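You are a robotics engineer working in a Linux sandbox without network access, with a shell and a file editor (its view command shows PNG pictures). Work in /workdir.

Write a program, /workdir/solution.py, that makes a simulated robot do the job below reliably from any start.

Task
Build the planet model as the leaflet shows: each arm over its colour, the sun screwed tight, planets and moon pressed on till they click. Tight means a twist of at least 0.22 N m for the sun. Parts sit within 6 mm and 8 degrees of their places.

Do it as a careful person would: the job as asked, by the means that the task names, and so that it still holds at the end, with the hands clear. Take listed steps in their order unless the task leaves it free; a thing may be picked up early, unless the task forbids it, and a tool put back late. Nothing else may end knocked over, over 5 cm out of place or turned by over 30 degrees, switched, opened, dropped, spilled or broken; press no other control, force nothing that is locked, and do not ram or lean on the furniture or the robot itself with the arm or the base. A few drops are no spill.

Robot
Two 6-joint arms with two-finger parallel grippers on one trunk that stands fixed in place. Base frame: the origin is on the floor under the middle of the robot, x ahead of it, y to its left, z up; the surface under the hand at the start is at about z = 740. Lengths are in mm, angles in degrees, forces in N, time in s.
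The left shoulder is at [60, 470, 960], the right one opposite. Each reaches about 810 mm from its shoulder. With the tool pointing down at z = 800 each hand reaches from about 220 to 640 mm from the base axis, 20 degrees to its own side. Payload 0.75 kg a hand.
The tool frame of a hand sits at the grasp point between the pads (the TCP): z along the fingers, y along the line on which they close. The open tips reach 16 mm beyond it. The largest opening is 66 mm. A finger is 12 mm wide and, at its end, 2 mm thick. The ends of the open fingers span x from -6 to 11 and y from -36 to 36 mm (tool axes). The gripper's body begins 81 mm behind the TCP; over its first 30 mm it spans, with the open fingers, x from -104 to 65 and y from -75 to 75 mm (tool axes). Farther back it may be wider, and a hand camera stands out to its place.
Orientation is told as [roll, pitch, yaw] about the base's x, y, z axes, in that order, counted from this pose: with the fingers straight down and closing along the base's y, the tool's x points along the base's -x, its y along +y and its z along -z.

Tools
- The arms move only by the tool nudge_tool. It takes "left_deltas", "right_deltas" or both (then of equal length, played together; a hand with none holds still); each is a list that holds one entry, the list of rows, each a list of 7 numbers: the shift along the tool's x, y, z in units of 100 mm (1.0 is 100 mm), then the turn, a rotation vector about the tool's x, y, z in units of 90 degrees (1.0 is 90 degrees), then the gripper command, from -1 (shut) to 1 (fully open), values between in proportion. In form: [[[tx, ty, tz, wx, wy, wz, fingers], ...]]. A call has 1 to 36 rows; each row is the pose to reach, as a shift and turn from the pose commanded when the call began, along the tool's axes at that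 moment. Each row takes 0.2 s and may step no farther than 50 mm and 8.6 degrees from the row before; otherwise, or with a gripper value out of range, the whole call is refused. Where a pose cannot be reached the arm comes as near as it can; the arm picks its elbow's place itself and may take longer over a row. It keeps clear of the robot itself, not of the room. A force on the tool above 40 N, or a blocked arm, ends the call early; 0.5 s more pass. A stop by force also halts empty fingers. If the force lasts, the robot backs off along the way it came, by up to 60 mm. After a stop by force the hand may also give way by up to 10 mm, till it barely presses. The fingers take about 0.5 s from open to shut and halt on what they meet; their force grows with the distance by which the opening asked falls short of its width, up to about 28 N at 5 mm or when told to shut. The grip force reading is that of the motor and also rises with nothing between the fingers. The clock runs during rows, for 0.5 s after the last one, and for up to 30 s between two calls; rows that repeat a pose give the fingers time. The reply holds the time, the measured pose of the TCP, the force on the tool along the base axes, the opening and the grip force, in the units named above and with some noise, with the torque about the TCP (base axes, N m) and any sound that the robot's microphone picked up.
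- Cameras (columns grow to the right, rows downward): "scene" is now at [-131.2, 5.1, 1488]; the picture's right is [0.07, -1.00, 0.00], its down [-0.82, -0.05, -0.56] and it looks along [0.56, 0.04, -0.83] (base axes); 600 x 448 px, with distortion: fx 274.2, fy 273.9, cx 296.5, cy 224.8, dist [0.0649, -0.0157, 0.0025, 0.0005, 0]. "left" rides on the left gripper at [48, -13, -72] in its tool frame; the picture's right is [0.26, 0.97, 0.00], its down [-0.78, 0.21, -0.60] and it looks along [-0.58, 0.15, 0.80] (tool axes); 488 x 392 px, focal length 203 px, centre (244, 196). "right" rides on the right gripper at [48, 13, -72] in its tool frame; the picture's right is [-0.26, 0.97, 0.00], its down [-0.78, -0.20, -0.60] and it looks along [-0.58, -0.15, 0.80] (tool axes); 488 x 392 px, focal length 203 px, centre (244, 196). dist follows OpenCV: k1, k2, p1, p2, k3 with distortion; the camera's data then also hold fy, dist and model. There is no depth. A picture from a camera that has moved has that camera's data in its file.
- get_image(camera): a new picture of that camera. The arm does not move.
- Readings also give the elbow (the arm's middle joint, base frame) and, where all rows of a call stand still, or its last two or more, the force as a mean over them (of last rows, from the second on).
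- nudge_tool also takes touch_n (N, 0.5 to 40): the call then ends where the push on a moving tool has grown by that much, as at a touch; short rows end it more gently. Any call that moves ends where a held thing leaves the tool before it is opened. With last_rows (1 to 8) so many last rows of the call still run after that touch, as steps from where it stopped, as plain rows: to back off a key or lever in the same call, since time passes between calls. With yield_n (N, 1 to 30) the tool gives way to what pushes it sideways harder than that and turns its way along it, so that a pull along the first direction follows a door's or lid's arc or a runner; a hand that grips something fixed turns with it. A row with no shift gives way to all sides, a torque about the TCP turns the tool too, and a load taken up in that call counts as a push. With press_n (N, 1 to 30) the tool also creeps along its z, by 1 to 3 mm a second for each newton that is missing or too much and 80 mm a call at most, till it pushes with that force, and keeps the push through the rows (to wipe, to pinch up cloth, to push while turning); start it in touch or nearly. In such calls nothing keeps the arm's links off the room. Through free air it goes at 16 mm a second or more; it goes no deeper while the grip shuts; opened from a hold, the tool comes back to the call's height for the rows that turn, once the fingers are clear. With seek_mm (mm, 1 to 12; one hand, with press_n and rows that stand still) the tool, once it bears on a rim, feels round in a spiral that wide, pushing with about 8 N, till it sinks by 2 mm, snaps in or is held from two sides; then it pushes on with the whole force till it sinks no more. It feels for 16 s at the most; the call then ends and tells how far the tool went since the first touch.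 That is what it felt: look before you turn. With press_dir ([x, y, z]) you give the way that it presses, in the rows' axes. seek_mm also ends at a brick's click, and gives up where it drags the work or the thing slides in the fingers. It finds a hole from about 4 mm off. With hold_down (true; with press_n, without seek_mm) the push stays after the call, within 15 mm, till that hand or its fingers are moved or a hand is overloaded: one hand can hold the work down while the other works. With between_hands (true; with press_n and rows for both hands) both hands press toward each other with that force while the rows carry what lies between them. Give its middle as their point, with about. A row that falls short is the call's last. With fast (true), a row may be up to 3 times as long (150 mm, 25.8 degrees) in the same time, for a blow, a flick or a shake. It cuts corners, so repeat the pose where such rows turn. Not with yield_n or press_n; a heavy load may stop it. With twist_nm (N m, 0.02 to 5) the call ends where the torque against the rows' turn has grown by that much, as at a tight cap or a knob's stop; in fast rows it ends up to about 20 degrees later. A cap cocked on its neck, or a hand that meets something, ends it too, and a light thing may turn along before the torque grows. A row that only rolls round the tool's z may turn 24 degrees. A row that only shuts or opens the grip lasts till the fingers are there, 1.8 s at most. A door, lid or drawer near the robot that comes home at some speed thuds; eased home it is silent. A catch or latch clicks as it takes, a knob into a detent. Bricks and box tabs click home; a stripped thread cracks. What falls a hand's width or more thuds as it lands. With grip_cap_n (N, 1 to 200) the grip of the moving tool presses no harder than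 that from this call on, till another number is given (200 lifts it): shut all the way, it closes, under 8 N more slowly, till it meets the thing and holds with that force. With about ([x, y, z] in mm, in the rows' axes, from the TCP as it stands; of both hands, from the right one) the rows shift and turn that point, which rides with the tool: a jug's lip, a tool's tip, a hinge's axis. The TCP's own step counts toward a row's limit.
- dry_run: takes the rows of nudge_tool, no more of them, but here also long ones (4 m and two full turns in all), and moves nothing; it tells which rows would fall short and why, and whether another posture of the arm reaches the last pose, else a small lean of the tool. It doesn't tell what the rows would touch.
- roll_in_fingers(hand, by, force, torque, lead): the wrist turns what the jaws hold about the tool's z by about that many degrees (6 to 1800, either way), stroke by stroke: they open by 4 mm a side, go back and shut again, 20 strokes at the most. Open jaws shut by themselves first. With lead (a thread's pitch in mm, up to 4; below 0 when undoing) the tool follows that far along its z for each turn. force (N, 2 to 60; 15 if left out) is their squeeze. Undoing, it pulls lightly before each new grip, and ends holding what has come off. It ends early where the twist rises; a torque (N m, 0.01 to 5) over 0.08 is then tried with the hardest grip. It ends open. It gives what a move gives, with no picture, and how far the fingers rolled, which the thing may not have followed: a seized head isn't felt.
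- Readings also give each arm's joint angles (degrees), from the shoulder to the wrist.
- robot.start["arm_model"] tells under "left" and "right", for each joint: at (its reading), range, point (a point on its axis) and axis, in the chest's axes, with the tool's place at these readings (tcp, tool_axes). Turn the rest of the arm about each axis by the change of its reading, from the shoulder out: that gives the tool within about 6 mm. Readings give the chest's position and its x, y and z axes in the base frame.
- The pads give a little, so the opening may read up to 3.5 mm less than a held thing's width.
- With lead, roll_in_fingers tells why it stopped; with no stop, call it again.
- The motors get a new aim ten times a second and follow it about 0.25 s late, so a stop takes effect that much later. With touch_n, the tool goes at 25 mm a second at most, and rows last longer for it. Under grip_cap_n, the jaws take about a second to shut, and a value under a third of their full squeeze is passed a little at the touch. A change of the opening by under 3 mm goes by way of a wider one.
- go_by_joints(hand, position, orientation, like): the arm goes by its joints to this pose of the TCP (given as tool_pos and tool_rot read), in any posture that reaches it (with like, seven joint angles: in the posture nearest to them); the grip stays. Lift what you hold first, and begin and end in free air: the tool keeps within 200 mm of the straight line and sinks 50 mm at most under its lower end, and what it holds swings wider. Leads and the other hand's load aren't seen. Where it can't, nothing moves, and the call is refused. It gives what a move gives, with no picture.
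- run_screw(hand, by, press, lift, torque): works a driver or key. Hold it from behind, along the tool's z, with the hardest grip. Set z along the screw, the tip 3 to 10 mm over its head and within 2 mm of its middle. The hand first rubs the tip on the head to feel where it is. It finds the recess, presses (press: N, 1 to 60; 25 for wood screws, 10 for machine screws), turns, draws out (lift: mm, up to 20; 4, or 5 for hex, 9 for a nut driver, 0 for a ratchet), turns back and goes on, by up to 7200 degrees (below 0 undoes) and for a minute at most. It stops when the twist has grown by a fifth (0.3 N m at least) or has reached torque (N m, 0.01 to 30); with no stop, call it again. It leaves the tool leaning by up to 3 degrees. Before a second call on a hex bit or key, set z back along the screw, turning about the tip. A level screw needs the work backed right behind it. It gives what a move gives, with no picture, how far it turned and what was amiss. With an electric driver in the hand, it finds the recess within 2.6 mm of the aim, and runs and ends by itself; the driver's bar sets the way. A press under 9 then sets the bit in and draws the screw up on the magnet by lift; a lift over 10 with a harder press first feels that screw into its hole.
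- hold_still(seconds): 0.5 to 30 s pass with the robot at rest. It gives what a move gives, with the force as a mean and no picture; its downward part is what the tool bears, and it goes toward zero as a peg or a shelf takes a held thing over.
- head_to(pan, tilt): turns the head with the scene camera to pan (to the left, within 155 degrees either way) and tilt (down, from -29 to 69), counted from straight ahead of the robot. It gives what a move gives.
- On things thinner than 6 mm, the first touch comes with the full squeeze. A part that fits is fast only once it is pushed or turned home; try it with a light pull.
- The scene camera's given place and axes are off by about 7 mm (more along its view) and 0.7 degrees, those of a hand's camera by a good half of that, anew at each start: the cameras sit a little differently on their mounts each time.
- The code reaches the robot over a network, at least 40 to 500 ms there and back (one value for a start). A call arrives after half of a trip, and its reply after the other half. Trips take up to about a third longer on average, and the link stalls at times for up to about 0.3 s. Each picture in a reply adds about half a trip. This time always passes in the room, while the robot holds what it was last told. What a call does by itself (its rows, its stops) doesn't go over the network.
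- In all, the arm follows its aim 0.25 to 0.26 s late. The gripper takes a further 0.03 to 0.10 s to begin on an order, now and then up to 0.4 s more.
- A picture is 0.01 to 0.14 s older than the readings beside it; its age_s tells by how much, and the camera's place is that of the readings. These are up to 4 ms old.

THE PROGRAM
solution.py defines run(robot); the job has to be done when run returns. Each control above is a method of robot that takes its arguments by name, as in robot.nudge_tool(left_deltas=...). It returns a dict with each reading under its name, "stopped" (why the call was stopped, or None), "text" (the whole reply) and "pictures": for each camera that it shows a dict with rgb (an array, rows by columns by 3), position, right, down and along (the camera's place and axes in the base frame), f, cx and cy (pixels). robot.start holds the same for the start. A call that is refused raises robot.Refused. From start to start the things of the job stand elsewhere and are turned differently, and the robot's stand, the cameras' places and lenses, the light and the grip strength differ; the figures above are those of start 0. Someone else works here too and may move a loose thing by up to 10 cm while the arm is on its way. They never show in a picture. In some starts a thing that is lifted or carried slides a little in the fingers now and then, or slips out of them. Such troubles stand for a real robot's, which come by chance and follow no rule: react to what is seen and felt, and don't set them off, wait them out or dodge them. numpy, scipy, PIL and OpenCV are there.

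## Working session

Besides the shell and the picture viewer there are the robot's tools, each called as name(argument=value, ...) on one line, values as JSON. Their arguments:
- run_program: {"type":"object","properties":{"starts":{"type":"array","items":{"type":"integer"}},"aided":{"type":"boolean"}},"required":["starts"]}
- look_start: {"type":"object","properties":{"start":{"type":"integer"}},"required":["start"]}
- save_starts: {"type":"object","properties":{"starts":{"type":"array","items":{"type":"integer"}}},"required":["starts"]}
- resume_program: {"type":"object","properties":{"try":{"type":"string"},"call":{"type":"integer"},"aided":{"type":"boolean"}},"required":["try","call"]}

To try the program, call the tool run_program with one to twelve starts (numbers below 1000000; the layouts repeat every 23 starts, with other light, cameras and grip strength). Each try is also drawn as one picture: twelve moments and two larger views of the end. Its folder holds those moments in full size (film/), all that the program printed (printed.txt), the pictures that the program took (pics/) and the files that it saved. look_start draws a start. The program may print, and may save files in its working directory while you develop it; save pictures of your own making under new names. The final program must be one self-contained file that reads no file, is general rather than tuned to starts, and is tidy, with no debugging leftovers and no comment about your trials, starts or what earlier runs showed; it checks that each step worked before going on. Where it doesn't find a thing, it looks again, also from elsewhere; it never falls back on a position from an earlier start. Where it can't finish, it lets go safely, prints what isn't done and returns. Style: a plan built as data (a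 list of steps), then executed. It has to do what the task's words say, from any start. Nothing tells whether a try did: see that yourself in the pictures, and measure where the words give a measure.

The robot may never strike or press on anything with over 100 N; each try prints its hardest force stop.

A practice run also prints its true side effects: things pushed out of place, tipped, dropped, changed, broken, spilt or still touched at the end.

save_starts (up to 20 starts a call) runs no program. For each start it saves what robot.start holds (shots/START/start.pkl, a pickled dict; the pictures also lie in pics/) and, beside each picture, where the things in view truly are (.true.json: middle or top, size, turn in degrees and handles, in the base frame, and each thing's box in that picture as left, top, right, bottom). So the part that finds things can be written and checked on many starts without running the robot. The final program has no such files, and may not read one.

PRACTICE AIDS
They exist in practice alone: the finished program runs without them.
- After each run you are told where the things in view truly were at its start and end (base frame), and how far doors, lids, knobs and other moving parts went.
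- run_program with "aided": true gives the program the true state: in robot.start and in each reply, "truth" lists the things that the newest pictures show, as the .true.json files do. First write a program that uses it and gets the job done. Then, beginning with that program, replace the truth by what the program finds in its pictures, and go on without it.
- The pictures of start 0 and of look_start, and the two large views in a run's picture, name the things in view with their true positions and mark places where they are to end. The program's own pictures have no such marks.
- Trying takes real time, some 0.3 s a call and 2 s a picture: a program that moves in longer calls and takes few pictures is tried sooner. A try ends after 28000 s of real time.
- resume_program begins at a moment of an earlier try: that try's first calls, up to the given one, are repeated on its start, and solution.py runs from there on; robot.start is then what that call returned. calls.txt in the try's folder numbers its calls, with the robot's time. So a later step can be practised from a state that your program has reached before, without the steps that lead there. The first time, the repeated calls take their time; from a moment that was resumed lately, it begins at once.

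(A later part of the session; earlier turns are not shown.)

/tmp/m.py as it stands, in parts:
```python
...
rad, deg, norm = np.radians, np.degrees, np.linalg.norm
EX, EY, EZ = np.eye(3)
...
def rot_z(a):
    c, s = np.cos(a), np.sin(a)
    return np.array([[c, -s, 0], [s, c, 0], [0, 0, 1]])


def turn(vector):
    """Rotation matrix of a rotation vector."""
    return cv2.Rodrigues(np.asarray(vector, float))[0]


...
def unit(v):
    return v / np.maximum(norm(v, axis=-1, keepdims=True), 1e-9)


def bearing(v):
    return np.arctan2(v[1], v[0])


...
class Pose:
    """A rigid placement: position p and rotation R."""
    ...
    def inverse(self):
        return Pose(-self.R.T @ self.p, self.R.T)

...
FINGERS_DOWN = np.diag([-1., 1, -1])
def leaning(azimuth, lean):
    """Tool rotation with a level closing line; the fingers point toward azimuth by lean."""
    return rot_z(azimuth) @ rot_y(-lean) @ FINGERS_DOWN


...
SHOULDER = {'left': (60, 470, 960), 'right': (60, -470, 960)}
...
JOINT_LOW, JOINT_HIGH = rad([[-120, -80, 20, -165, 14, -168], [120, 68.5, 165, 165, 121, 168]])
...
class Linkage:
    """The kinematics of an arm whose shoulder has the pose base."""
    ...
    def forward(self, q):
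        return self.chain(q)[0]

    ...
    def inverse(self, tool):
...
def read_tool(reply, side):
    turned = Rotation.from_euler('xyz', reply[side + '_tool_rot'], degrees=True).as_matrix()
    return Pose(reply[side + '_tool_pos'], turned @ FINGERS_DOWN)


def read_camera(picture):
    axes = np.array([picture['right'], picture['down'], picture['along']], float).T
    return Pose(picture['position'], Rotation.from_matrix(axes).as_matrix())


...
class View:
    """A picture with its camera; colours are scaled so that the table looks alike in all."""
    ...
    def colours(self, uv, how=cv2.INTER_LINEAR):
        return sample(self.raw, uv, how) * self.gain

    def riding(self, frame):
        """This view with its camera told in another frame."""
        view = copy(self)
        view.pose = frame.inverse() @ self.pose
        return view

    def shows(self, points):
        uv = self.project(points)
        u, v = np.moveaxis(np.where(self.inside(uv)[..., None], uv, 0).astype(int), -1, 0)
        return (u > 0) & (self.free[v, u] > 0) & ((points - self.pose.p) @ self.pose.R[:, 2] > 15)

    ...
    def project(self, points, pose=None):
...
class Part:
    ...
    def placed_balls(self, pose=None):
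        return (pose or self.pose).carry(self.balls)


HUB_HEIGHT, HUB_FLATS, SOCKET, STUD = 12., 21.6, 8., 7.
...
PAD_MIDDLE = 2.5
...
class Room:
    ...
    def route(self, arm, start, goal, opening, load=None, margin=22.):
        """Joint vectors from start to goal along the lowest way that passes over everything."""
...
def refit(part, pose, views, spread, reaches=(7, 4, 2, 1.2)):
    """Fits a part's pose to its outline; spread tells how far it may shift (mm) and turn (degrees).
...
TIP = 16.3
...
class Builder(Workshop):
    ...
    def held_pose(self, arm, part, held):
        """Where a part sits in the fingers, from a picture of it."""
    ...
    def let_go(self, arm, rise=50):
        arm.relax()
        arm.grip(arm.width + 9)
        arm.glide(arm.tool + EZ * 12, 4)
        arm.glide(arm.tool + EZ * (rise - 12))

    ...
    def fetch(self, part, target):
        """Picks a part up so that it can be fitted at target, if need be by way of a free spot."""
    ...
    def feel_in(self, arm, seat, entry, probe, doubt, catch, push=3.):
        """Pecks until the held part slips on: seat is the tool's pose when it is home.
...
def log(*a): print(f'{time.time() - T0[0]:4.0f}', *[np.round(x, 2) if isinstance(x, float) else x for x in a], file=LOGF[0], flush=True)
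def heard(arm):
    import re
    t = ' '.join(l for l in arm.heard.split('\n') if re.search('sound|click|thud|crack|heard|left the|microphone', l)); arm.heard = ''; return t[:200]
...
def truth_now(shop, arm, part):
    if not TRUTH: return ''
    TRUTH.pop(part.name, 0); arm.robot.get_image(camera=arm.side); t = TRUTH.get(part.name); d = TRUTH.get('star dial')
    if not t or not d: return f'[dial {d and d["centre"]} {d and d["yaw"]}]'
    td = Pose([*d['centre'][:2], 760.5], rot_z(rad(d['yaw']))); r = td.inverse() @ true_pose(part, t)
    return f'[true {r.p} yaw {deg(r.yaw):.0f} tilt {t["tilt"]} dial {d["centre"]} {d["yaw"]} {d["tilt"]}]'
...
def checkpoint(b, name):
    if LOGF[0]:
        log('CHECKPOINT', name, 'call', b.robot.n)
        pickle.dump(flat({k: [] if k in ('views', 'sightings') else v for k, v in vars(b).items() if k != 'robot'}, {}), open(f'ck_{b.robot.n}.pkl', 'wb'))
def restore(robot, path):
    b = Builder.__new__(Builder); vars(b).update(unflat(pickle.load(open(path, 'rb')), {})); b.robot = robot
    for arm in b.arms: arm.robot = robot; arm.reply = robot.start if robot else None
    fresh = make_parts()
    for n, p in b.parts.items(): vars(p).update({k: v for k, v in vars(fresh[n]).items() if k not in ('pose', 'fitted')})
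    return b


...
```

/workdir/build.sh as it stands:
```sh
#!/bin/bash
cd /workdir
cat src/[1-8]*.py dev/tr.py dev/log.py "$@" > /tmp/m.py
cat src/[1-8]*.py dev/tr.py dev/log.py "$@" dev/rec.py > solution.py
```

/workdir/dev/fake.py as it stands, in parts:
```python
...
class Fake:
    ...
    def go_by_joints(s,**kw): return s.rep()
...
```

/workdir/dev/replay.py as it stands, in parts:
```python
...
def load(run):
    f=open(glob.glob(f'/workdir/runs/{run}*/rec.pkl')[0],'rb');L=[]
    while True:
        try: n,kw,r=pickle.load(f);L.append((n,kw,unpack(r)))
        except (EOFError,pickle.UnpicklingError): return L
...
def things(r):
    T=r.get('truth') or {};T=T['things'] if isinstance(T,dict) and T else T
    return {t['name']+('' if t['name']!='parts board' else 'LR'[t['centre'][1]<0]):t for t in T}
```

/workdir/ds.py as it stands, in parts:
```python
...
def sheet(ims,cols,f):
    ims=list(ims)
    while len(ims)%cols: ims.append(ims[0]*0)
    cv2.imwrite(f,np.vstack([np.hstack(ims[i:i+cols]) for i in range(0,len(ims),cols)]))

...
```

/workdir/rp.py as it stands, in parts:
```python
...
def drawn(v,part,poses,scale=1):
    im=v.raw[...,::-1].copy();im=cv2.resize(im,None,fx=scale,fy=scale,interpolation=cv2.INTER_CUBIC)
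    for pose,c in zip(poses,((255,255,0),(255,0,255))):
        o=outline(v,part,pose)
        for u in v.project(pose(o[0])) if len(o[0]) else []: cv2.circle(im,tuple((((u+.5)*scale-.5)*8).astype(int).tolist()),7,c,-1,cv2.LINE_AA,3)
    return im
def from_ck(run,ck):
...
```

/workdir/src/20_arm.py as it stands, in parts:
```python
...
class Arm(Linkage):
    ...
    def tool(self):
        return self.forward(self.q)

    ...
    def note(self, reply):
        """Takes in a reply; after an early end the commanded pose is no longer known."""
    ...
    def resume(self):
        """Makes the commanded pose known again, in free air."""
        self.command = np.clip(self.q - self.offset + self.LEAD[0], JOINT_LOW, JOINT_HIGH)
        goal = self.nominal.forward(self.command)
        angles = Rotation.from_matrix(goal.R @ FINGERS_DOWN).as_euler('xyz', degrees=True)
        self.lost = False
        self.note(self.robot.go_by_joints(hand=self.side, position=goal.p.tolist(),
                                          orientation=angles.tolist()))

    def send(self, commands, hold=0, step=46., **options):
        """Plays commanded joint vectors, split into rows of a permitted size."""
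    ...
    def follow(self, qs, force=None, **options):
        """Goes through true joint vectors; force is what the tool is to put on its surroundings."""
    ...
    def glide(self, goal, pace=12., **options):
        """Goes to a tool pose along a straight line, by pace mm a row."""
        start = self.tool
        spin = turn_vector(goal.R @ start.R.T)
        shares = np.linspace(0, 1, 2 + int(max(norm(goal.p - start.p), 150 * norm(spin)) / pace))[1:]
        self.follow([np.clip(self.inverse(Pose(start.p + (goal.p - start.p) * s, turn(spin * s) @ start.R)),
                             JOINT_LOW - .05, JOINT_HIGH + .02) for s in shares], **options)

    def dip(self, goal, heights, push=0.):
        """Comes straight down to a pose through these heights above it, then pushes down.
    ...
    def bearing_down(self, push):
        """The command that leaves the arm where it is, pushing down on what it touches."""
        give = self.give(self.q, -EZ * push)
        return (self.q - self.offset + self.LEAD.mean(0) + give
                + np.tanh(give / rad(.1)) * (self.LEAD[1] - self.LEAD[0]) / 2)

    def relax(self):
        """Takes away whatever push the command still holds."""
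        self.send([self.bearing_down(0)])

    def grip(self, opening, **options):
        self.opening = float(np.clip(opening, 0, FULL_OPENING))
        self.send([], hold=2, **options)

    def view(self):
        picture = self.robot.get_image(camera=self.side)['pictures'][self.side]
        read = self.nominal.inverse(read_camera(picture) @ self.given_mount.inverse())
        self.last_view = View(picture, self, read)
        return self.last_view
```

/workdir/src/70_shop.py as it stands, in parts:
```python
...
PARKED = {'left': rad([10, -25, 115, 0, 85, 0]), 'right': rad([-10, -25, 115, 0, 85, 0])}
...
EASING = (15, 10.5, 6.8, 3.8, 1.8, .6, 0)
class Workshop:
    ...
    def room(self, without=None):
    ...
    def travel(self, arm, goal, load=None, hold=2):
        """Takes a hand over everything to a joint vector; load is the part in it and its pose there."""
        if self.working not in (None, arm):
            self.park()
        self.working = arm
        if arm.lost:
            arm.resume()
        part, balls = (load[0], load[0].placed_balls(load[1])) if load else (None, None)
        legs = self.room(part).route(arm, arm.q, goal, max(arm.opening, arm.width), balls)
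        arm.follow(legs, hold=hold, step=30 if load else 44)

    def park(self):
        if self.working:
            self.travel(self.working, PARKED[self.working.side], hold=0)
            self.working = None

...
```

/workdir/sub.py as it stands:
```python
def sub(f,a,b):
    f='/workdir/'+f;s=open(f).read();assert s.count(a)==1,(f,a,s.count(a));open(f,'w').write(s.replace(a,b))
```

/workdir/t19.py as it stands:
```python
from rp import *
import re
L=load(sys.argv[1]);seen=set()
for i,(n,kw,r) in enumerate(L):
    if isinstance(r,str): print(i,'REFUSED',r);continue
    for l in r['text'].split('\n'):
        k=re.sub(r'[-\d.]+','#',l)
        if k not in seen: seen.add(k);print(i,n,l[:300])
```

View /workdir/v/a.png

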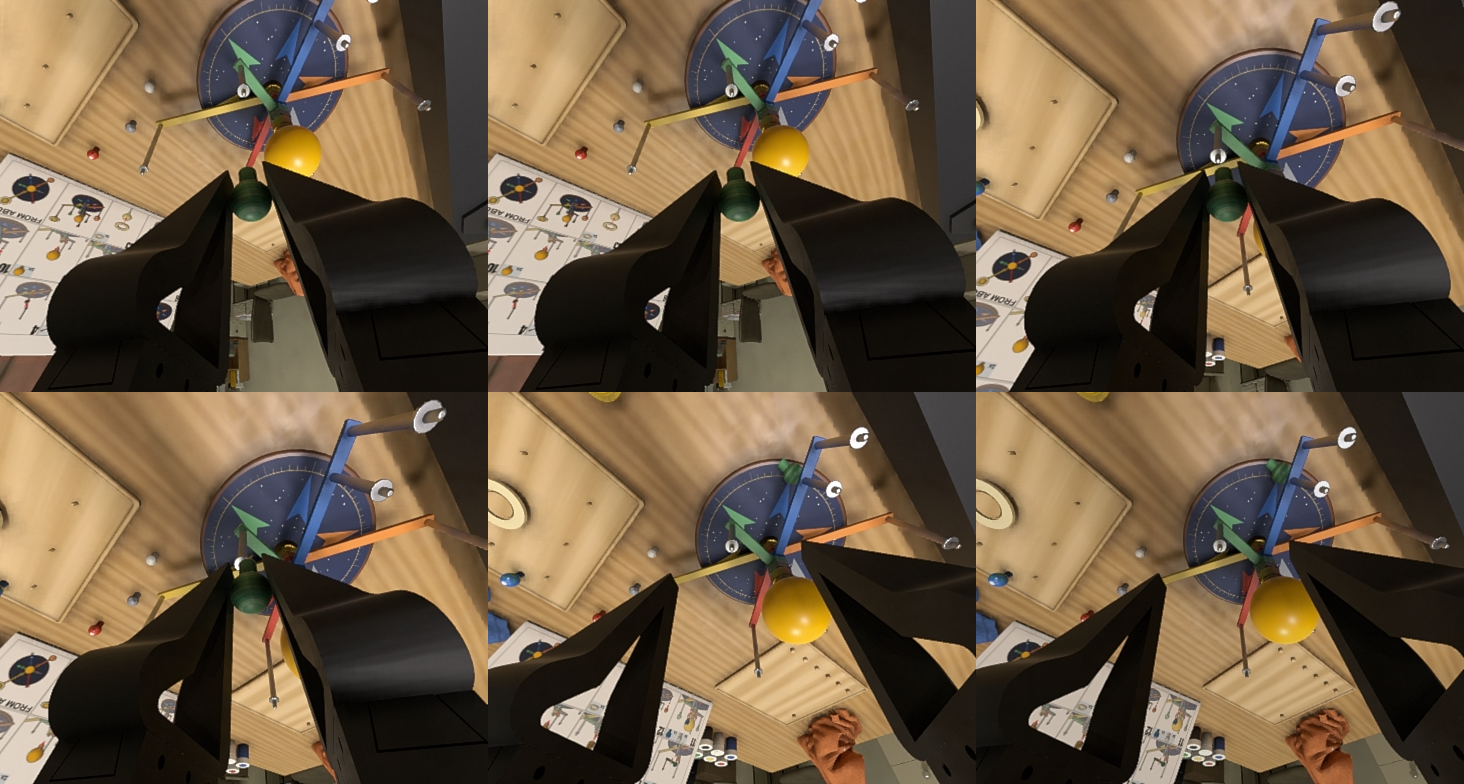

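```bash
cd /workdir; cat an12.py; cat > t21.py <<'E'
from rp import *
import matplotlib
E
python3 -c "import matplotlib; print(matplotlib.__version__)"; grep -h "dip\|free\|plan " runs/018_start25/log.txt | cut -c1-120 | head -70
```

```text
from rp import *
def leads(run):
    L=load(run);out=[]
    for side in('left','right'):
        K=Linkage(Pose(SHOULDER[side]));C=read_tool(L[0][2],side);qp=K.inverse(C)
        for i,(n,kw,r) in enumerate(L):
            if n=='nudge_tool' and side+'_deltas' in kw:
                rows=np.array(kw[side+'_deltas'][0]);Q=[K.inverse(C)]+[K.inverse(C@Pose(d[:3]*100,turn(d[3:6]*np.pi/2))) for d in rows];C=C@Pose(rows[-1,:3]*100,turn(rows[-1,3:6]*np.pi/2))
                q=K.inverse(read_tool(r,side));Q=deg(np.array(Q));run_=np.zeros(6);sp=np.zeros(6)
                for j in range(6):
                    d=np.diff(Q[:,j]);d=d[abs(d)>1e-3]
                    if len(d):
                        s=np.sign(d[-1]);k=len(d)
                        while k>0 and np.sign(d[k-1])==s:k-=1
                        run_[j]=d[k:].sum();sp[j]=abs(d[-1])
                out.append((side,i,Q[-1]-deg(q),run_,sp,deg(q),norm((read_tool(r,side).p-K.base.p)[:2]),r[side+'_ft_force'][2],len(rows)));qp=q
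    return out
if __name__=='__main__':
  for run in('018_start0','018_start24','018_start25','018_start30'):
    O=leads(run)
    for side in('left','right'):
        s=f'{run} {side:5}'
        for j in range(5):
            for sg in(-1,1):
                v=[o[2][j] for o in O if o[0]==side and o[3][j]*sg>(3 if j==1 else 1.3) and abs(o[7])<7]
                s+=f' {np.median(v):5.2f}±{np.std(v):.2f}'
            s+=' |'
        print(s)
  O=leads('018_start25')
  for side in('left','right'):
    print(side,[(round(o[6]),round(o[2][1],2),round(o[4][1],2)) for o in O if o[0]==side and o[3][1]>2.5 and abs(o[7])<7])
 185 plan orange arm right 4.4 [ 66.  59.  52.   0.  69. -16.] [ 7. 36. 98. -0. 46.  0.] lean 0
 206    dip [ 0.1 -1.9  2.1]
 209    dip [2.7 0.4 1.9]
 211    dip [-3.8 -0.2 -1.5]
 213    dip [-0.7  0.9 -3.2]
 215    dip [ 1.2 -0.5  1.2]
 244 plan green planet right 2.8 [ 44.  49.  72.  14.  49. -54.] [ 54.  37.  97. -21.  42.  81.] lean 15
 257    dip [-0.9 -1.7 -0.1]
 259    dip [-0.2 -0.4 -0.1]
 297    dip [ 2.  -0.   6.7]
 299    dip [-1.4 -0.1 -3.2]
 419 plan yellow arm left 3.0 [-17.  26. 116.  10.  33. -56.] [-62.  44.  76.   8.  57. -69.] lean 8
 435    dip [ 0.  -2.7 -0.3]
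 437    dip [0.8 0.2 0.1]
 454    free [ 2.   0.2 -0. ]
 474 plan orange arm right 3.0 [ 7. 36. 98.  1. 46. -0.] [ 62.  51.  59.   0.  70. 119.] lean 0
 485    dip [-2.2  2.8  0.9]
 487    dip [-0.9  0.7 -0.4]
 503    free [ 0.3  1.3 -0. ]
 521 plan red arm left 3.3 [-27.  37.  95.  -0.  48. -21.] [ -60.   43.   72.   -0.   65. -122.] lean 0
 534    dip [ 0.4 -0.6 -0.3]
 550    free [ 0.3 -0.5 -0. ]
 570 plan blue arm left 2.6 [-20.  25. 121.  -0.  34. -40.] [-60.  43.  70.  -0.  67. -62.] lean 0
 579    dip [ 0.5 -2.1 -1. ]
 582    dip [-0.1 -0.6 -0.5]
 600    free [ 1.6 -1.2 -0. ]
 622 plan green arm left 2.9 [ -9.  28. 113.  -0.  39.  21.] [-60.  42.  70.  -0.  68.  57.] lean 0
 634    dip [-1.8 -1.2  0.4]
 635    dip [ 0.2 -1.4  0.4]
 652    free [ 0.8  0.4 -0. ]
 673 plan grey arm left 2.3 [-16.  64.  41.  -0.  76. -45.] [-60.  41.  69.  -0.  70.  57.] lean 0
 685    dip [ 0.  -2.8 -1.1]
 688    dip [1.8 1.9 2.5]
 690    dip [-1.1 -0.5 -1. ]
 711    free [ 1.   0.3 -0. ]
 732 plan brass collar left 2.4 [  1.  26. 119.  -0.  35.  61.] [-60.  40.  68.  -0.  72.  -3.] lean 0
 743    dip [-3.2 -1.1  1.1]
 745    dip [-0.7  0.1  0. ]
 766    free [ 1.1  0.4 -0. ]Traceback (most recent call last):
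  File "<string>", line 1, in <module>
    import matplotlib; print(matplotlib.__version__)
    ^^^^^^^^^^^^^^^^^
ModuleNotFoundError: No module named 'matplotlib'
```

```bash
cd /workdir; python3 - <<'E'
from rp import *
for run,ck in (('023_start25','runs/022_start25/ck_83.pkl'),('025_start25','runs/024_start25/ck_13.pkl')):
  L=load(run);b=restore(None,ck)
  C={}
  for i,(n,kw,r) in enumerate(L[:48]):
    if n=='go_by_joints':
        s=kw['hand'];C[s]=read_tool({s+'_tool_pos':kw['position'],s+'_tool_rot':kw['orientation']},s);K=Linkage(Pose(SHOULDER[s]))
        print(i,s,'before',read_tool(L[i-1][2],s).p if L[i-1][0]!='get_image' else '', 'asked',C[s].p,'got',read_tool(r,s).p,deg(K.inverse(read_tool(r,s))-K.inverse(C[s])),[l for l in r['text'].split('\n') if not l.startswith(('left','right','chest','head','clock'))])
    for s in C:
      if n=='nudge_tool' and s+'_deltas' in kw:
        K=Linkage(Pose(SHOULDER[s]));d=np.array(kw[s+'_deltas'][0][-1]);q0=K.inverse(C[s]);C[s]=C[s]@Pose(d[:3]*100,turn(rad(d[3:6]*90)))
        if i<16 or s=='left':print('  ',i,s,deg(K.inverse(C[s])-q0).round(),deg(K.inverse(read_tool(r,s))-K.inverse(C[s])).round(1))
E
```

```text
1 right before [323.3  13.5 966. ] asked [327.69  14.67 984.91] got [325.2  13.9 968.7] [0.18 1.57 0.19 0.01 0.52 0.34] []
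   2 right [ 0.  3. -5.  0.  5. -0.] [ 0.2  0.5  0.6 -0.1 -0.3  0.2]
   3 right [  1. -38.  66.   1. -54. -48.] [-0.2  2.4 -0.5  0.1  0.7  0.1]
   5 right [ -2.   8.  -5.  -2.   4. -57.] [-0.   0.2  0.7  0.3 -0.2  0. ]
   7 right [ 10.  -2.  15. -49.  -9. 204.] [-0.1  0.  -0.2  0.3  0.5 -0.2]
   9 right [-14.  12. -21.   7.   6. -10.] [-0.1  0.   0.8  0.5 -0.2 -0.5]
   11 right [ -18.   -1.   -3.   72.    1. -227.] [ 0.1  0.2  0.7 -0.6  0.2  0.6]
   12 right [ -3.   3.   3.  16.  -4. -47.] [ 0.4  0.1  0.3 -0.4 -0.3  0.4]
   14 right [ 12.  15. -32.  -9.  14.  74.] [-0.1  0.1  1.3 -0.2 -0.5 -0.3]
36 left before [ 298.1  508.5 1062.7] asked [ 299.33  506.5  1073.43] got [ 298.7  507.2 1063.9] [-0.07  1.4   0.6   0.32  0.33  0.05] []
   37 left [-75.  63. -50.   2. -24.  -2.] [ 0.2  0.9  0.3 -0.2  0.2 -0.1]
   39 left [  5.   6.  -7. -16.   9.  49.] [-0.2  0.9 -0.4  0.5  0.6 -0.5]
   41 left [ 16.   7.  -6. -20. -10.  14.] [-0.1  1.5 -1.5  0.5  1.  -0.5]
   43 left [ -19.    2.   -2.   70.   -1. -123.] [-0.1  0.7 -0.7 -0.4  0.6  0.2]
   45 left [ 15.  -8.   4. -35.  27.  23.] [-0.4  1.4  0.1  0.3  0.1 -0.6]
   47 left [ 10. -23.  49. -48. -43. 181.] [ 0.   0.5  0.4 -0.6 -0.   1.4]
1 right before [326.6 -52.  943.2] asked [331.77 -49.42 961.44] got [328.8 -51.2 944.2] [ 0.14  1.52  0.69  0.1  -0.1   0.21] ['stops so far: 1, the hardest at 40 N']
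   2 right [ 0. -2. -7. -0.  9.  0.] [-0.1  2.9  0.4  0.1  0.1  0. ]
   5 right [0. 0. 0. 0. 0. 0.] [-0.   2.6  0.4 -0.   0.1  0. ]
   6 right [  1.  15. -10.  -1.  12.   8.] [-0.2  0.2  0.9  0.  -0.4 -0.1]
   7 right [-0.  0.  2.  1. -3. -1.] [ 0.1  0.6 -0.3 -0.2  0.4 -0.1]
   8 right [-0. -0. -2. -0.  2. -0.] [ 0.1  0.6  0.2 -0.2  0.1 -0.1]
   9 right [ 0.  1.  1.  0. -1.  0.] [ 0.2  0.2  0.4 -0.3 -0.2 -0.1]
   11 right [ 0.  1.  1. -0. -0. -0.] [ 0.   0.3 -0.2  0.   0.1  0. ]
   13 right [ 0. -0. -0.  0.  0.  0.] [0.  0.6 0.1 0.  0.2 0. ]
   14 right [-0. -3. -7. -0.  9. -0.] [ 0.   2.5  1.4  0.1 -0.6 -0.1]
   15 right [0. 0. 0. 0. 0. 0.] [ 0.   2.5  1.2  0.1 -0.4 -0. ]
```

```bash
cd /workdir; cat > t22.py <<'E'
from rp import *
def leads(L,side,C):
    out=[];K=Linkage(Pose(SHOULDER[side]))
    for i,(n,kw,r) in enumerate(L):
        if n=='nudge_tool' and side+'_deltas' in kw:
            rows=np.array(kw[side+'_deltas'][0]);Q=[K.inverse(C)]+[K.inverse(C@Pose(d[:3]*100,turn(d[3:6]*np.pi/2))) for d in rows];C=C@Pose(rows[-1,:3]*100,turn(rows[-1,3:6]*np.pi/2))
            q=K.inverse(read_tool(r,side));Q=deg(np.array(Q));run_=np.zeros(6)
            for j in range(6):
                d=np.diff(Q[:,j]);d=d[abs(d)>2e-2]
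                if len(d):
                    s=np.sign(d[-1]);k=len(d)
                    while k>0 and np.sign(d[k-1])==s:k-=1
                    run_[j]=d[k:].sum()
            out.append((Q[-1]-deg(q),run_,r[side+'_ft_force'][2]))
    return out
def show(tag,O):
    s=f'{tag:22}'
    for j in range(6):
        for sg in(-1,1):
            v=[o[0][j] for o in O if o[1][j]*sg>(3 if j==1 else 1.3) and abs(o[2])<7] or [np.nan]
            s+=f' {np.median(v):5.2f}'
        s+=' |'
    print(s)
for run in('018_start0','018_start24','018_start25','018_start30'):
    L=load(run)
    for side in('left','right'): show(run+side,leads(L,side,read_tool(L[0][2],side)))
L=load('023_start25')+load('024_start25')[1:24]
for i,(n,kw,r) in enumerate(L):
    if n=='go_by_joints':
        s=kw['hand']
        show(s+' asked',leads(L[i+1:],s,read_tool({s+'_tool_pos':kw['position'],s+'_tool_rot':kw['orientation']},s)))
        show(s+' measured',leads(L[i+1:],s,read_tool(r,s)))
E
python3 t22.py
```

```text
018_start0left         -0.13  0.00 | -1.49  0.58 | -0.56  0.38 |  0.10  0.16 | -0.14  0.07 | -0.33  0.02 |
018_start0right        -0.15  0.13 | -1.23  0.59 | -0.27  0.40 | -0.06  0.27 | -0.35  0.06 | -0.45  0.19 |
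018_start24left        -0.14  0.02 | -1.30  0.67 | -0.46  0.31 |  0.34  0.16 | -0.33 -0.02 | -0.35  0.22 |
018_start24right       -0.05  0.08 | -1.40  0.56 | -0.56  0.49 |  0.12  0.16 | -0.42  0.12 | -0.40  0.28 |
018_start25left        -0.02 -0.04 | -1.43  0.58 | -0.37  0.39 |  0.24 -0.15 | -0.32  0.24 | -0.21  0.20 |
018_start25right       -0.10  0.13 | -1.71  0.51 | -0.37  0.56 |  0.13  0.57 | -0.45  0.06 | -0.18  0.17 |
018_start30left        -0.17  0.00 | -1.53  0.57 | -0.29  0.33 |  0.28  0.11 | -0.43  0.20 | -0.38  0.06 |
018_start30right       -0.20  0.10 | -1.34  0.42 | -0.29  0.38 |  0.35  0.45 | -0.37  0.21 | -0.15  0.07 |
right asked            -0.18  0.13 | -2.43 -0.13 | -0.94  0.16 | -0.16  0.39 | -0.19  0.28 | -0.20  0.05 |
right measured          0.22  0.37 | -1.12  1.13 | -0.50  0.49 |  0.44 -0.63 |  0.14  0.66 |  0.73 -0.56 |
left asked             -0.08  0.12 | -1.80 -0.21 | -0.79  0.25 | -0.49  0.23 | -0.09  0.02 | -0.17  0.47 |
left measured          -0.11  0.20 | -0.69  0.02 | -0.39  0.98 | -2.77 -2.60 | -0.73  0.23 |  0.93  1.38 |
```

```bash
cd /workdir; cat sub.py; python3 - <<'E'
from sub import sub
sub('src/20_arm.py','''        """Makes the commanded pose known again, in free air."""
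        self.command = np.clip(self.q - self.offset + self.LEAD[0], JOINT_LOW, JOINT_HIGH)
        goal = self.nominal.forward(self.command)
        angles = Rotation.from_matrix(goal.R @ FINGERS_DOWN).as_euler('xyz', degrees=True)
        self.lost = False
        self.note(self.robot.go_by_joints(hand=self.side, position=goal.p.tolist(),
                                          orientation=angles.tolist()))
''','''        """Makes the commanded pose known again, by swaying all joints to and fro in free air."""
        middle, self.lost = self.q, False
        for k in range(1, 5):
            goal = middle + (-1) ** k * rad(4)
            self.follow([goal], hold=1)
            self.command = self.command + (self.q - goal) / k
''')
sub('src/70_shop.py','''        if arm.lost:
            arm.resume()
        part, balls = (load[0], load[0].placed_balls(load[1])) if load else (None, None)
        legs = self.room(part).route(arm, arm.q, goal, max(arm.opening, arm.width), balls)
        arm.follow(legs, hold=hold, step=30 if load else 44)
''','''        part, balls = (load[0], load[0].placed_balls(load[1])) if load else (None, None)
        for stop in [PARKED[arm.side]] * arm.lost + [goal]:
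            legs = self.room(part).route(arm, arm.q, stop, max(arm.opening, arm.width), balls)
            arm.follow(legs, hold=hold, step=30 if load else 44)
            if arm.lost:
                arm.resume()
''')
E
cat > dev/t_pl.py <<'E'


def run(robot):
    b = restore(robot, '/workdir/runs/023_start25/ck_70.pkl')
    for a in b.arms: a.lost = True
    for name, colour, pin in (('green planet', 'green', 0), ('blue planet', 'blue', 0), ('yellow planet', 'yellow', 0)):
        part, carrier = b.parts[name], b.parts[colour + ' arm']
        x, h = carrier.pins[pin]
        place = Pose([x, 0, h - STUD + part.foot - 1])
        arm, held, target = b.fetch(part, carrier.pose @ place)
        place = carrier.pose.inverse() @ target
        b.travel(arm, arm.inverse(carrier.pose @ place @ held.inverse() + EZ * 35), (part, held))
        held = b.held_pose(arm, part, held)
        seat = carrier.pose @ place @ held.inverse()
        checkpoint(b, name)
        b.feel_in(arm, seat, 7, 7, 1.5, 1, 2)
        log('in', arm.tool.p - seat.p, heard(arm), truth_now(b, arm, part))
        part.pose, part.fitted = arm.tool @ held, True
        b.let_go(arm, 40); arm.view()
        log('loose', heard(arm), truth_now(b, arm, part))
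        checkpoint(b, name + ' loose')
        arm.grip(.7 * part.radius)
        R = leaning(bearing(np.cross(arm.tool.R[:, 1], EZ)) , 0)
        if np.trace(R.T @ arm.tool.R) < 1: R = R @ rot_z(np.pi)
        goal = Pose(part.pose.p + EZ * part.radius * .94 - R @ [PAD_MIDDLE, 0, TIP], R)
        arm.glide(goal + EZ * 20)
        fix = np.zeros(3)
        for _ in range(2):
            fix -= arm.dip(goal + EZ * 8 + fix, EASING) + fix; log('free', arm.tool.p - goal.p, arm.force)
        arm.dip(goal + fix, [19, 14, 11, 9, 7.8, 6.6, 5.4, 4.2, 3, 1.8, .6, 0], 3); arm.view()
        log('peck', arm.tool.p - goal.p, arm.force, arm.width, heard(arm))
        for f in range(4, 25, 2):
            arm.send([arm.bearing_down(f)], hold=2)
            t = heard(arm)
            log(' push', f, arm.tool.p - goal.p, arm.force, arm.reply.get('right_mean force'), arm.width, t, truth_now(b, arm, part))
            if 'click' in t or arm.tool.p[2] < goal.p[2] - 8: break
        arm.relax(); arm.glide(arm.tool + EZ * 50); arm.grip(66); arm.view()
        log('after', truth_now(b, arm, part))
    b.park(); checkpoint(b, 'end')
E
./build.sh dev/t_pl.py
```

```text
def sub(f,a,b):
    f='/workdir/'+f;s=open(f).read();assert s.count(a)==1,(f,a,s.count(a));open(f,'w').write(s.replace(a,b))
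```

resume_program(try="023_start25", call=549, aided=true)

```text
start 25: the program ran to its end; ended at 1282 s after 142 calls; force stops 0; side effects: none; picture: runs/026_start25/film.png
truly, at the start (base frame, mm): star dial middle [567.0, 46.0, 802.0], turned -88.0 degrees; yellow arm middle [513.0, 370.0, 799.0], turned 0.0 degrees; orange arm middle [314.0, -14.0, 785.0], turned -68.0 degrees; red arm middle [501.0, 233.0, 791.0], turned -36.0 degrees; blue arm middle [352.0, 307.0, 780.0], turned -130.0 degrees; green arm middle [466.0, 410.0, 778.0], turned 0.0 degrees; grey arm middle [611.0, 290.0, 774.0], turned -121.0 degrees; planet ring middle [517.0, -266.0, 757.0], turned -91.0 degrees; brass collar middle [416.0, 474.0, 747.0], turned 147.0 degrees; yellow planet middle [320.0, -222.0, 761.0], turned 102.0 degrees; orange planet middle [403.0, -340.0, 770.0], turned 99.0 degrees; red planet middle [609.0, -100.0, 752.0], turned -154.0 degrees; blue planet middle [617.0, -224.0, 760.0], turned 2.0 degrees; white moon middle [444.0, -96.0, 750.0], turned -16.0 degrees; green planet middle [436.0, -58.0, 754.0], turned 89.0 degrees; grey planet middle [517.0, -83.0, 751.0], turned 109.0 degrees
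truly, at the end (base frame, mm): star dial middle [325.0, 14.0, 802.0], turned -85.0 degrees; yellow arm middle [395.0, -19.0, 821.0], turned -25.0 degrees; orange arm middle [268.0, 40.0, 825.0], turned 155.0 degrees; red arm middle [366.0, 43.0, 837.0], turned 35.0 degrees; blue arm middle [281.0, -16.0, 844.0], turned -146.0 degrees; green arm middle [327.0, -17.0, 848.0], turned -86.0 degrees; grey arm middle [324.0, 36.0, 855.0], turned 93.0 degrees; planet ring middle [517.0, -266.0, 757.0], turned -91.0 degrees; brass collar middle [325.0, 14.0, 847.0], turned 141.0 degrees; yellow planet middle [470.0, -54.0, 888.0], turned 167.0 degrees; red planet middle [609.0, -100.0, 752.0], turned -154.0 degrees; white moon middle [444.0, -96.0, 750.0], turned -16.0 degrees; grey planet middle [517.0, -83.0, 751.0], turned 109.0 degrees; sun middle [325.0, 14.0, 887.0], turned -154.0 degrees; parts board middle [517.0, -266.0, 749.0], turned -91.0 degrees; leaflet middle [802.0, 24.0, 873.0], turned -86.0 degrees
EXC Trouble('the right arm stopped early (out of reach)')
```

```bash
cd /workdir; cat runs/026_start25/log.txt | grep -v "^ *File\|~~\|\^\^" | cut -c1-210; python3 t19.py 026_start25 | tail -4
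```

```text
   0 plan green planet right 1.7 [ 45.  34. 103.  16.  31. -46.] [57. 23. 91.  2. 52. -7.] lean 15
  15   seen [-1.2  0.9  0.5] [-101.8    0.3] 0.69 [err [-0.4  0.2 -1.3] tilt 0]
  18    dip [1.9 0.2 3.9]
  20    dip [-0.5 -0.7 -0.6]
  22    dip [ 0.1 -0.  -0.4]
  23   grip 18.1 [2.4 0.  8.7]
  27   held [0.9 0.1 0. ] [-1.6  1.4 -0. ] 0.62
  33   held [0.9 0.1 0.4] [-1.9  0.6 -0. ] 0.62
  33 CHECKPOINT green planet call 19
  37    free [ 0.4 -0.9 -0. ]
  43    peck [0. 0.] [ 1.1  0.3 -1.6] [-3.1 -4.3 15. ] heard: snap
  44 in [ 1.1  0.3 -1.6]  [true [ 66.1  -0.5 130.5] yaw 58 tilt 2 dial [323.0, 15.0, 802.0] -87.0 0]
  54 loose  [true [ 66.   -1.5 131.5] yaw 58 tilt 0 dial [323.0, 15.0, 802.0] -87.0 0]
  54 CHECKPOINT green planet loose call 28
  58 free [ 0.3 -0.4  1.8] [-0.4  0.1  2.3]
  60 free [-0.2  0.5  7.2] [0.  2.  2.8]
  65 peck [1.4 0.1 0.1] [ 3.1  3.  15. ] 6.4 
  68  push 4 [1.4 0.  0.1] [ 0.3 -1.2 16.3] [-0.35, -0.95, 15.23] 6.4  [true [ 66.   -1.5 130.5] yaw 58 tilt 0 dial [323.0, 15.0, 802.0] -87.0 0]
  71  push 6 [ 1.3 -0.1  0.1] [ 0.1  0.3 16.6] [0.46, 0.39, 15.92] 6.4  [true [ 66.   -1.5 130.5] yaw 58 tilt 0 dial [323.0, 15.0, 802.0] -87.0 0]
  75  push 8 [ 1.3 -0.2  0.1] [-1.  -1.7 15.3] [-0.94, -0.73, 15.3] 6.4  [true [ 66.   -1.5 130.5] yaw 58 tilt 0 dial [323.0, 15.0, 802.0] -87.0 0]
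  79  push 10 [ 1.3 -0.1 -0. ] [ 2.6  3.9 24.4] [1.4, 2.43, 20.49] 6.4  [true [ 66.   -1.5 130.5] yaw 58 tilt 0 dial [323.0, 15.0, 802.0] -87.0 0]
  83  push 12 [ 1.2 -0.2  0.1] [-1.3 -0.8 18.2] [-0.85, -0.61, 18.17] 6.4  [true [ 66.   -1.5 130.5] yaw 58 tilt 0 dial [323.0, 15.0, 802.0] -87.0 0]
  87  push 14 [ 1.2 -0.2 -0. ] [ 0.1  0.5 21.1] [-0.86, -1.11, 20.04] 6.4  [true [ 66.   -1.5 130.5] yaw 59 tilt 0 dial [323.0, 15.0, 802.0] -87.0 0]
  92  push 16 [ 1.2 -0.2 -0.1] [-0.4  2.2 25.8] [0.57, 2.08, 24.25] 6.4  [true [ 66.   -1.5 130.5] yaw 59 tilt 0 dial [323.0, 15.0, 802.0] -87.0 0]
  97  push 18 [ 1.2 -0.3 -0.1] [ 0.1  1.1 25. ] [0.13, 1.32, 26.12] 6.4  [true [ 66.   -1.5 130.5] yaw 59 tilt 0 dial [323.0, 15.0, 802.0] -87.0 0]
 101  push 20 [ 1.2 -0.3 -0.1] [ 0.5  1.9 28.3] [0.58, 2.43, 27.81] 6.4  [true [ 66.   -1.5 130.5] yaw 59 tilt 0 dial [323.0, 15.0, 802.0] -87.0 0]
 105  push 22 [ 1.2 -0.2 -0.1] [ 0.3  1.  30.1] [-0.13, 0.84, 29.28] 6.4  [true [ 66.   -1.5 130.5] yaw 59 tilt 0 dial [323.0, 15.0, 802.0] -87.0 0]
 109  push 24 [ 1.2 -0.3 -0.2] [-1.9 -0.9 33.2] [0.29, 2.01, 33.87] 6.5  [true [ 66.   -1.5 130.5] yaw 59 tilt 0 dial [323.0, 15.0, 802.0] -87.0 0]
 117 after [true [ 66.   -1.5 130.5] yaw 58 tilt 0 dial [323.0, 15.0, 802.0] -87.0 0]
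 117 plan blue planet right 1.3 [ 29.  55.  60. -20.  50.  55.] [ 67.  16. 103.  -3.  38.   6.] lean 23
 126   seen [ 0.  -0.9 -0.1] [0. 0.] 0.86 [err [ 0.6 -0.5 -1. ] tilt 0]
 128    dip [ 1.7 -1.5  8.4]
 131    dip [-0.5 -0.3 -1.1]
 132   grip 19.4 [3.3 0.4 9.1]
 137   held [-0.5  0.  -0.1] [-1.2  0.7  0. ] 0.41
 147   held [-0.5  0.1 -0. ] [-1.2  0.3 -0. ] 0.5
 147 CHECKPOINT blue planet call 74
 150    free [ 0.6 -1.1 -0. ]
 157    peck [0. 0.] [4.2 5.7 4. ] [ 3.   5.5 14.8] 
 166    peck [0. 0.] [ 0.9 -0.1 -1.4] [ 1.1  3.2 10.6] heard: snap
 167 in [ 0.9 -0.1 -1.4]  [true [ 41.2 -73.3 131.5] yaw 166 tilt 1 dial [323.0, 15.0, 802.0] -87.0 0]
 176 loose  [true [ 41.2 -73.3 131.5] yaw 166 tilt 0 dial [323.0, 15.0, 802.0] -87.0 0]
 176 CHECKPOINT blue planet loose call 84
 182 free [2.2 0.1 1.7] [1.2 0.3 2. ]
 184 free [ 0.1 -0.6  7.3] [1.2 3.2 2.7]
 189 peck [-1.6  0.6  0.9] [-0.5  0.7 11.4] 6.0 
 194  push 4 [-1.6  0.3  0.9] [-3.  -1.9 12.2] [-2.03, -2.03, 12.11] 5.9  [true [ 41.2 -73.3 131.5] yaw 166 tilt 0 dial [323.0, 15.0, 802.0] -87.0 0]
 198  push 6 [-1.5  0.4  0.8] [-2.2 -2.1 14.8] [-2.29, -2.29, 13.88] 5.9  [true [ 41.2 -73.3 131.5] yaw 166 tilt 0 dial [323.0, 15.0, 802.0] -87.0 0]
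 202  push 8 [-1.6  0.4  0.7] [-1.6 -2.2 14.4] [-1.58, -2.45, 14.46] 6.0  [true [ 41.2 -73.3 131.5] yaw 166 tilt 0 dial [323.0, 15.0, 802.0] -87.0 0]
 207  push 10 [-1.7  0.4  0.6] [-2.  -3.1 15.5] [-1.19, -0.58, 18.03] 6.0  [true [ 41.2 -73.3 131.5] yaw 166 tilt 0 dial [323.0, 15.0, 802.0] -87.0 0]
 211  push 12 [-1.7  0.4  0.6] [-0.9 -0.6 22.1] [-0.98, -0.84, 19.44] 6.0  [true [ 41.2 -73.3 131.5] yaw 166 tilt 0 dial [323.0, 15.0, 802.0] -87.0 0]
 216  push 14 [-1.6  0.4  0.6] [ 1.5  3.3 23.7] [0.35, 3.32, 24.01] 6.0  [true [ 41.2 -73.3 131.5] yaw 166 tilt 0 dial [323.0, 15.0, 802.0] -87.0 0]
 220  push 16 [-1.7  0.4  0.6] [-2.1 -1.8 21.8] [-1.59, -1.23, 21.35] 6.0  [true [ 41.2 -73.3 131.5] yaw 166 tilt 0 dial [323.0, 15.0, 802.0] -87.0 0]
 224  push 18 [-1.7  0.3  0.6] [-2.  -1.9 22.5] [-0.37, 0.06, 25.17] 6.0  [true [ 41.2 -73.3 131.5] yaw 166 tilt 0 dial [323.0, 15.0, 802.0] -87.0 0]
 229  push 20 [-1.7  0.3  0.5] [-0.1  2.5 28.1] [0.26, 2.56, 26.36] 6.3  [true [ 41.2 -73.3 131.5] yaw 166 tilt 0 dial [323.0, 15.0, 802.0] -87.0 0]
 232  push 22 [-1.6  0.2  0.5] [-1.7 -0.1 26.3] [-0.08, 0.91, 27.49] 6.2  [true [ 41.2 -73.3 131.5] yaw 166 tilt 0 dial [323.0, 15.0, 802.0] -87.0 0]
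 237  push 24 [-1.6  0.2  0.5] [-0.3  0.8 31.3] [0.04, 1.64, 30.49] 6.2  [true [ 41.2 -73.3 131.5] yaw 166 tilt 0 dial [323.0, 15.0, 802.0] -87.0 0]
 244 after [true [ 41.2 -73.3 131.5] yaw 166 tilt 0 dial [323.0, 15.0, 802.0] -87.0 0]
 244 plan yellow planet right 1.3 [ 47.  23. 121. -12.  33.  72.] [46. 46. 50.  0. 77. -2.] lean 8
 253   seen [-0.2 -1.1  0.1] [0. 0.] 0.89 [err [-0.1  0.  -0.9] tilt 0]
 255    dip [-0.6 -0.1  0.8]
 256   grip 38.1 [3.  0.1 7.4]
 261   held [-1.   0.1  0.4] [1.1 1.  0. ] 0.67
 267   held [-0.3  0.3 -0. ] [ 1.3 -0.7 -0. ] 0.71
 267 CHECKPOINT yellow planet call 129
 271    free [ 0.4 -0.5 -0. ]
 279    peck [0. 0.] [ 0.6 -0.3 -1. ] [5.  6.4 5.8] heard: snap
 281 in [ 0.6 -0.3 -1. ]  [true [ 79.4 139.  131.5] yaw -108 tilt 1 dial [323.0, 15.0, 802.0] -87.0 0]
 290 loose  [true [ 80.4 139.  131.5] yaw -108 tilt 0 dial [323.0, 15.0, 802.0] -87.0 0]
 290 CHECKPOINT yellow planet loose call 138
 300 free [ 1.   0.5 -0.6] [1.2 0.9 9.4]
Traceback (most recent call last):
<run_path>.Trouble: the right arm stopped early (out of reach)
 303 real 303 {'nudge_tool': 252, 'get_image': 48} calls 142
1 nudge_tool right joints allow a turn about the tool's z of: [170.0, -170.0]
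7 get_image taken
21 nudge_tool heard: snap
142 nudge_tool right hand out of reach, approached as far as the arm can: row 3 (row 3: the arm is stretched; short by 24.0 mm and 1.0 degrees)
```

```bash
cd /workdir; cat > t23.py <<'E'
from rp import *
b,V,L=from_ck('023_start25',4)
def pin_edges(view,top,length,rod=2.5,fl=5,th=2,stud=2):
    ray=unit(top-view.pose.p);across=unit(np.cross(ray,EZ));ahead=np.cross(EZ,across)
    P=[];N=[]
    for s in(-1,1):
        for z in np.arange(-14,-length,-1.5): P.append([s*rod,0,z]);N.append([s,0,0])
        for z in np.arange(-5,-1,.7): P.append([s*stud,0,z]);N.append([s,0,0])
    for a in rad(np.arange(0,360,12)):
        c,s=np.cos(a),np.sin(a)
        if not(s>0 and abs(c)<.5): P.append([fl*c,fl*s,-STUD-th*(s<0)]);N.append([c,s,0])
    M=np.array([across,ahead,EZ]);return top+np.array(P)@M,np.array(N)@M
def energy(view,top,length,shifts,**kw):
    P,N=pin_edges(view,top,length,**kw);uv=view.project(P)
    T=np.cross(N,EZ);T[:len(P)-25]=EZ
    t=unit(view.project(P+T*.1)-uv);n=t[:,::-1]*[1,-1];ok=view.shows(P)
    U=view.project(P[ok]+shifts[:,None]);n=n[ok]*.6
    g=norm(np.log(view.colours(U+n)+20)-np.log(view.colours(U-n)+20),axis=2)
    return np.tanh(g/.25).sum(1)
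S={}
for line in open('runs/023_start25/log.txt'):
    w=line.split()
    if w[1]=='stud': S.setdefault((w[3],int(w[4])),{}).setdefault(w[2],[]).append(V[int(w[5])])
g=np.mgrid[-4:4.1:.25,-4:4.1:.25,-2:1.1:.5].reshape(3,-1).T
if __name__=='__main__':
  for kw in ([dict(rod=r) for r in(2.25,2.5,2.75,3)]+[dict(fl=r) for r in(4.5,4.75,5.25,5.5)]+[dict(th=1),dict(th=1.5),dict(th=2.5),dict(stud=1.75),dict(stud=2.25)]):
    tot=0
    for (c,x),d in S.items():
        part=b.parts[c+' arm'];h=dict(part.pins)[x];top=part.pose([x,0,h])
        for side,vs in d.items(): tot+=sum(energy(v,top,45,g[::3],**kw) for v in vs).max()
    print(kw,round(tot))
  for (c,x),d in S.items():
    part=b.parts[c+' arm'];h=dict(part.pins)[x];top=part.pose([x,0,h])
    for side,vs in d.items():
        e=sum(energy(v,top,45,g) for v in vs);i=e.argmax()
        out=[]
        for vv in(vs,vs[:1],vs[1:]):
            pose,mer=refit(part,part.pose,vv,[.4,.4,.4,.1,.1,2],(5,3,2,1.2));out.append(f'{(pose([x,0,h])-top)@part.pose.R} {mer:.2f}')
        print(c,x,side[0],g[i]@part.pose.R,round(e[i]),round(np.median(e)),'| paint',*out)
E
python3 t23.py
```

```text
{'rod': 2.25} 1599
{'rod': 2.5} 1756
{'rod': 2.75} 1837
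{'rod': 3} 1845
{'fl': 4.5} 1792
{'fl': 4.75} 1773
{'fl': 5.25} 1692
{'fl': 5.5} 1611
{'th': 1} 1786
{'th': 1.5} 1767
{'th': 2.5} 1718
{'stud': 1.75} 1749
{'stud': 2.25} 1723
green 66 r [-0.06 -1.25 -0.5 ] 133 64 | paint [ 0.   -0.37  0.16] 0.61 [ 0.03 -1.01 -0.03] 0.39 [-0.01 -0.26  0.15] 0.79
green 66 l [-0.32 -1.49 -0.5 ] 138 58 | paint [ 0.02 -1.04  0.12] 0.42 [ 0.03 -0.36  0.01] 0.50 [ 0.03 -1.34  0.02] 0.33
yellow 160 r [-0.45  0.33 -0.5 ] 128 41 | paint [-0.07  0.92  0.11] 0.79 [ 0.02  0.88 -0.  ] 0.81 [-0.1   1.2   0.09] 0.65
yellow 160 l [-0.34  0.67 -0.5 ] 135 47 | paint [-0.03  0.16  0.16] 0.54 [-0.01 -0.06  0.  ] 0.50 [0.06 0.72 0.07] 0.39
red 106 r [-0.49  0.62  0.  ] 141 53 | paint [-0.12  0.92  0.55] 0.74 [-0.1   1.56  0.02] 0.73 [0.04 0.42 0.03] 0.68
red 106 l [-0.15  0.69  0.  ] 119 57 | paint [-0.08  0.36  0.12] 0.69 [ 0.03  0.55 -0.01] 0.74 [-0.12  0.12  0.07] 0.58
grey 50 r [-0.06 -1.25  0.  ] 118 50 | paint [-0.   -1.81  0.18] 0.35 [-0.   -1.81  0.18] 0.64 [0. 0. 0.] 0.00
grey 50 l [-0.09 -1.75 -0.5 ] 122 63 | paint [ 0.02 -1.63  0.26] 0.54 [-0.04 -1.34  0.  ] 0.45 [-0.06 -2.07  0.15] 0.57
orange 130 r [ 0.55  0.56 -1.  ] 133 63 | paint [0.01 0.01 0.02] 0.59 [0.   0.16 0.02] 0.75 [-0.01 -0.58  0.03] 0.52
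orange 130 l [ 0.55  0.56 -0.5 ] 119 62 | paint [0.03 0.7  0.28] 0.56 [ 0.02 -0.27  0.  ] 0.56 [0.08 1.01 0.05] 0.75
blue 85 r [-0.45 -2.09  0.5 ] 124 64 | paint [ 0.01 -1.89  0.23] 0.62 [ 0.02 -1.33 -0.04] 0.44 [ 0.01 -1.97  0.23] 0.77
blue 85 l [-0.68 -1.05  1.  ] 123 60 | paint [ 0.01 -0.78  0.03] 0.55 [-0.01 -0.83  0.01] 0.61 [ 0.03 -0.66  0.03] 0.48
blue 111 r [ 0.79 -2.    0.5 ] 117 59 | paint [ 0.06 -2.35  0.32] 0.51 [ 0.05 -2.62  0.11] 0.66 [ 0.12 -0.29 -0.07] 0.47
blue 111 l [ 0.37 -1.73 -0.5 ] 116 66 | paint [ 0.05 -1.26  0.01] 0.48 [ 0.09 -0.16 -0.04] 0.51 [ 0.   -1.34  0.  ] 0.51
```

```bash
cd /workdir; cat > t24.py <<'E'
from rp import *
ims=[]
for run,ck,name,h in (('024_start25',13,'green planet',[3,0,6.9]),('024_start25',75,'grey planet',[2.9,0,10.4]),('026_start25',19,'green planet',[2.4,0,8.7]),('026_start25',74,'blue planet',[3.3,0,9.1]),('026_start25',129,'yellow planet',[3,0,7.4])):
    b=restore(None,f'runs/{run}/ck_{ck}.pkl');L=load(run);a=b.arms[1];part=b.parts[name]
    gi=max(i for i in range(ck) if L[i][0]=='nudge_tool' and L[i][1]['right_deltas'][0][-1][6]>-1)
    a.reply=L[gi][2];held=a.tool.inverse()@part.pose;held.p[1]=0
    for i in(ck-2,ck):
        a.reply=L[i-1][2];pic=L[i][2]['pictures']['right'];v=View(pic,a,a.nominal.inverse(read_camera(pic)@a.given_mount.inverse()));r=v.riding(v.tool)
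        seen,mer=refit(part,held,[r],[2,.3,1.2,3,3,0],(4,3,2,1.2))
        t=things(L[i][2]).get(name);print(name,held.p,seen.p-held.p,'socket',seen([0,0,-part.foot])-held([0,0,-part.foot]),round(mer,2),'tilt',deg((v.tool@seen).tilt).round(1),deg((v.tool@held).tilt).round(1),t and t['tilt'])
        im=drawn(r,part,[held,seen],4);u,w=(r.project(held([0,0,-5]))*4).astype(int);ims.append(im[w-220:w+160,u-160:u+160])
sheet(ims,5,'v/a.png')
E
python3 t24.py
```

```text
green planet [3.04 0.   6.87] [1.05 0.13 0.1 ] socket [ 1.53  0.55 -0.03] 0.68 tilt 4.0 2.0 3
green planet [3.04 0.   6.87] [0.94 0.1  0.49] socket [1.26 0.49 0.4 ] 0.68 tilt 2.8 1.5 2
grey planet [ 2.89  0.   10.38] [1.17 0.08 0.56] socket [1.08 0.42 0.58] 0.52 tilt 4.4 3.7 4
grey planet [ 2.89  0.   10.38] [0. 0. 0.] socket [0. 0. 0.] 0 tilt 2.0 2.0 3
green planet [2.45 0.   8.75] [0.93 0.1  0.05] socket [ 1.36  0.59 -0.08] 0.62 tilt 3.8 1.9 2
green planet [2.45 0.   8.75] [0.94 0.1  0.39] socket [1.12 0.68 0.33] 0.62 tilt 2.4 1.4 2
blue planet [3.29 0.   9.14] [-0.52  0.02 -0.11] socket [-0.3   0.36 -0.2 ] 0.41 tilt 3.5 3.2 3
blue planet [3.29 0.   9.14] [-0.54  0.05 -0.02] socket [-0.43  0.43 -0.07] 0.5 tilt 1.2 0.9 1
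yellow planet [2.99 0.   7.39] [-0.96  0.11  0.44] socket [-0.53 -0.36  0.37] 0.67 tilt 3.1 1.6 2
yellow planet [2.99 0.   7.39] [-0.3   0.26 -0.03] socket [-0.61 -0.32  0.  ] 0.71 tilt 1.6 1.2 2
```

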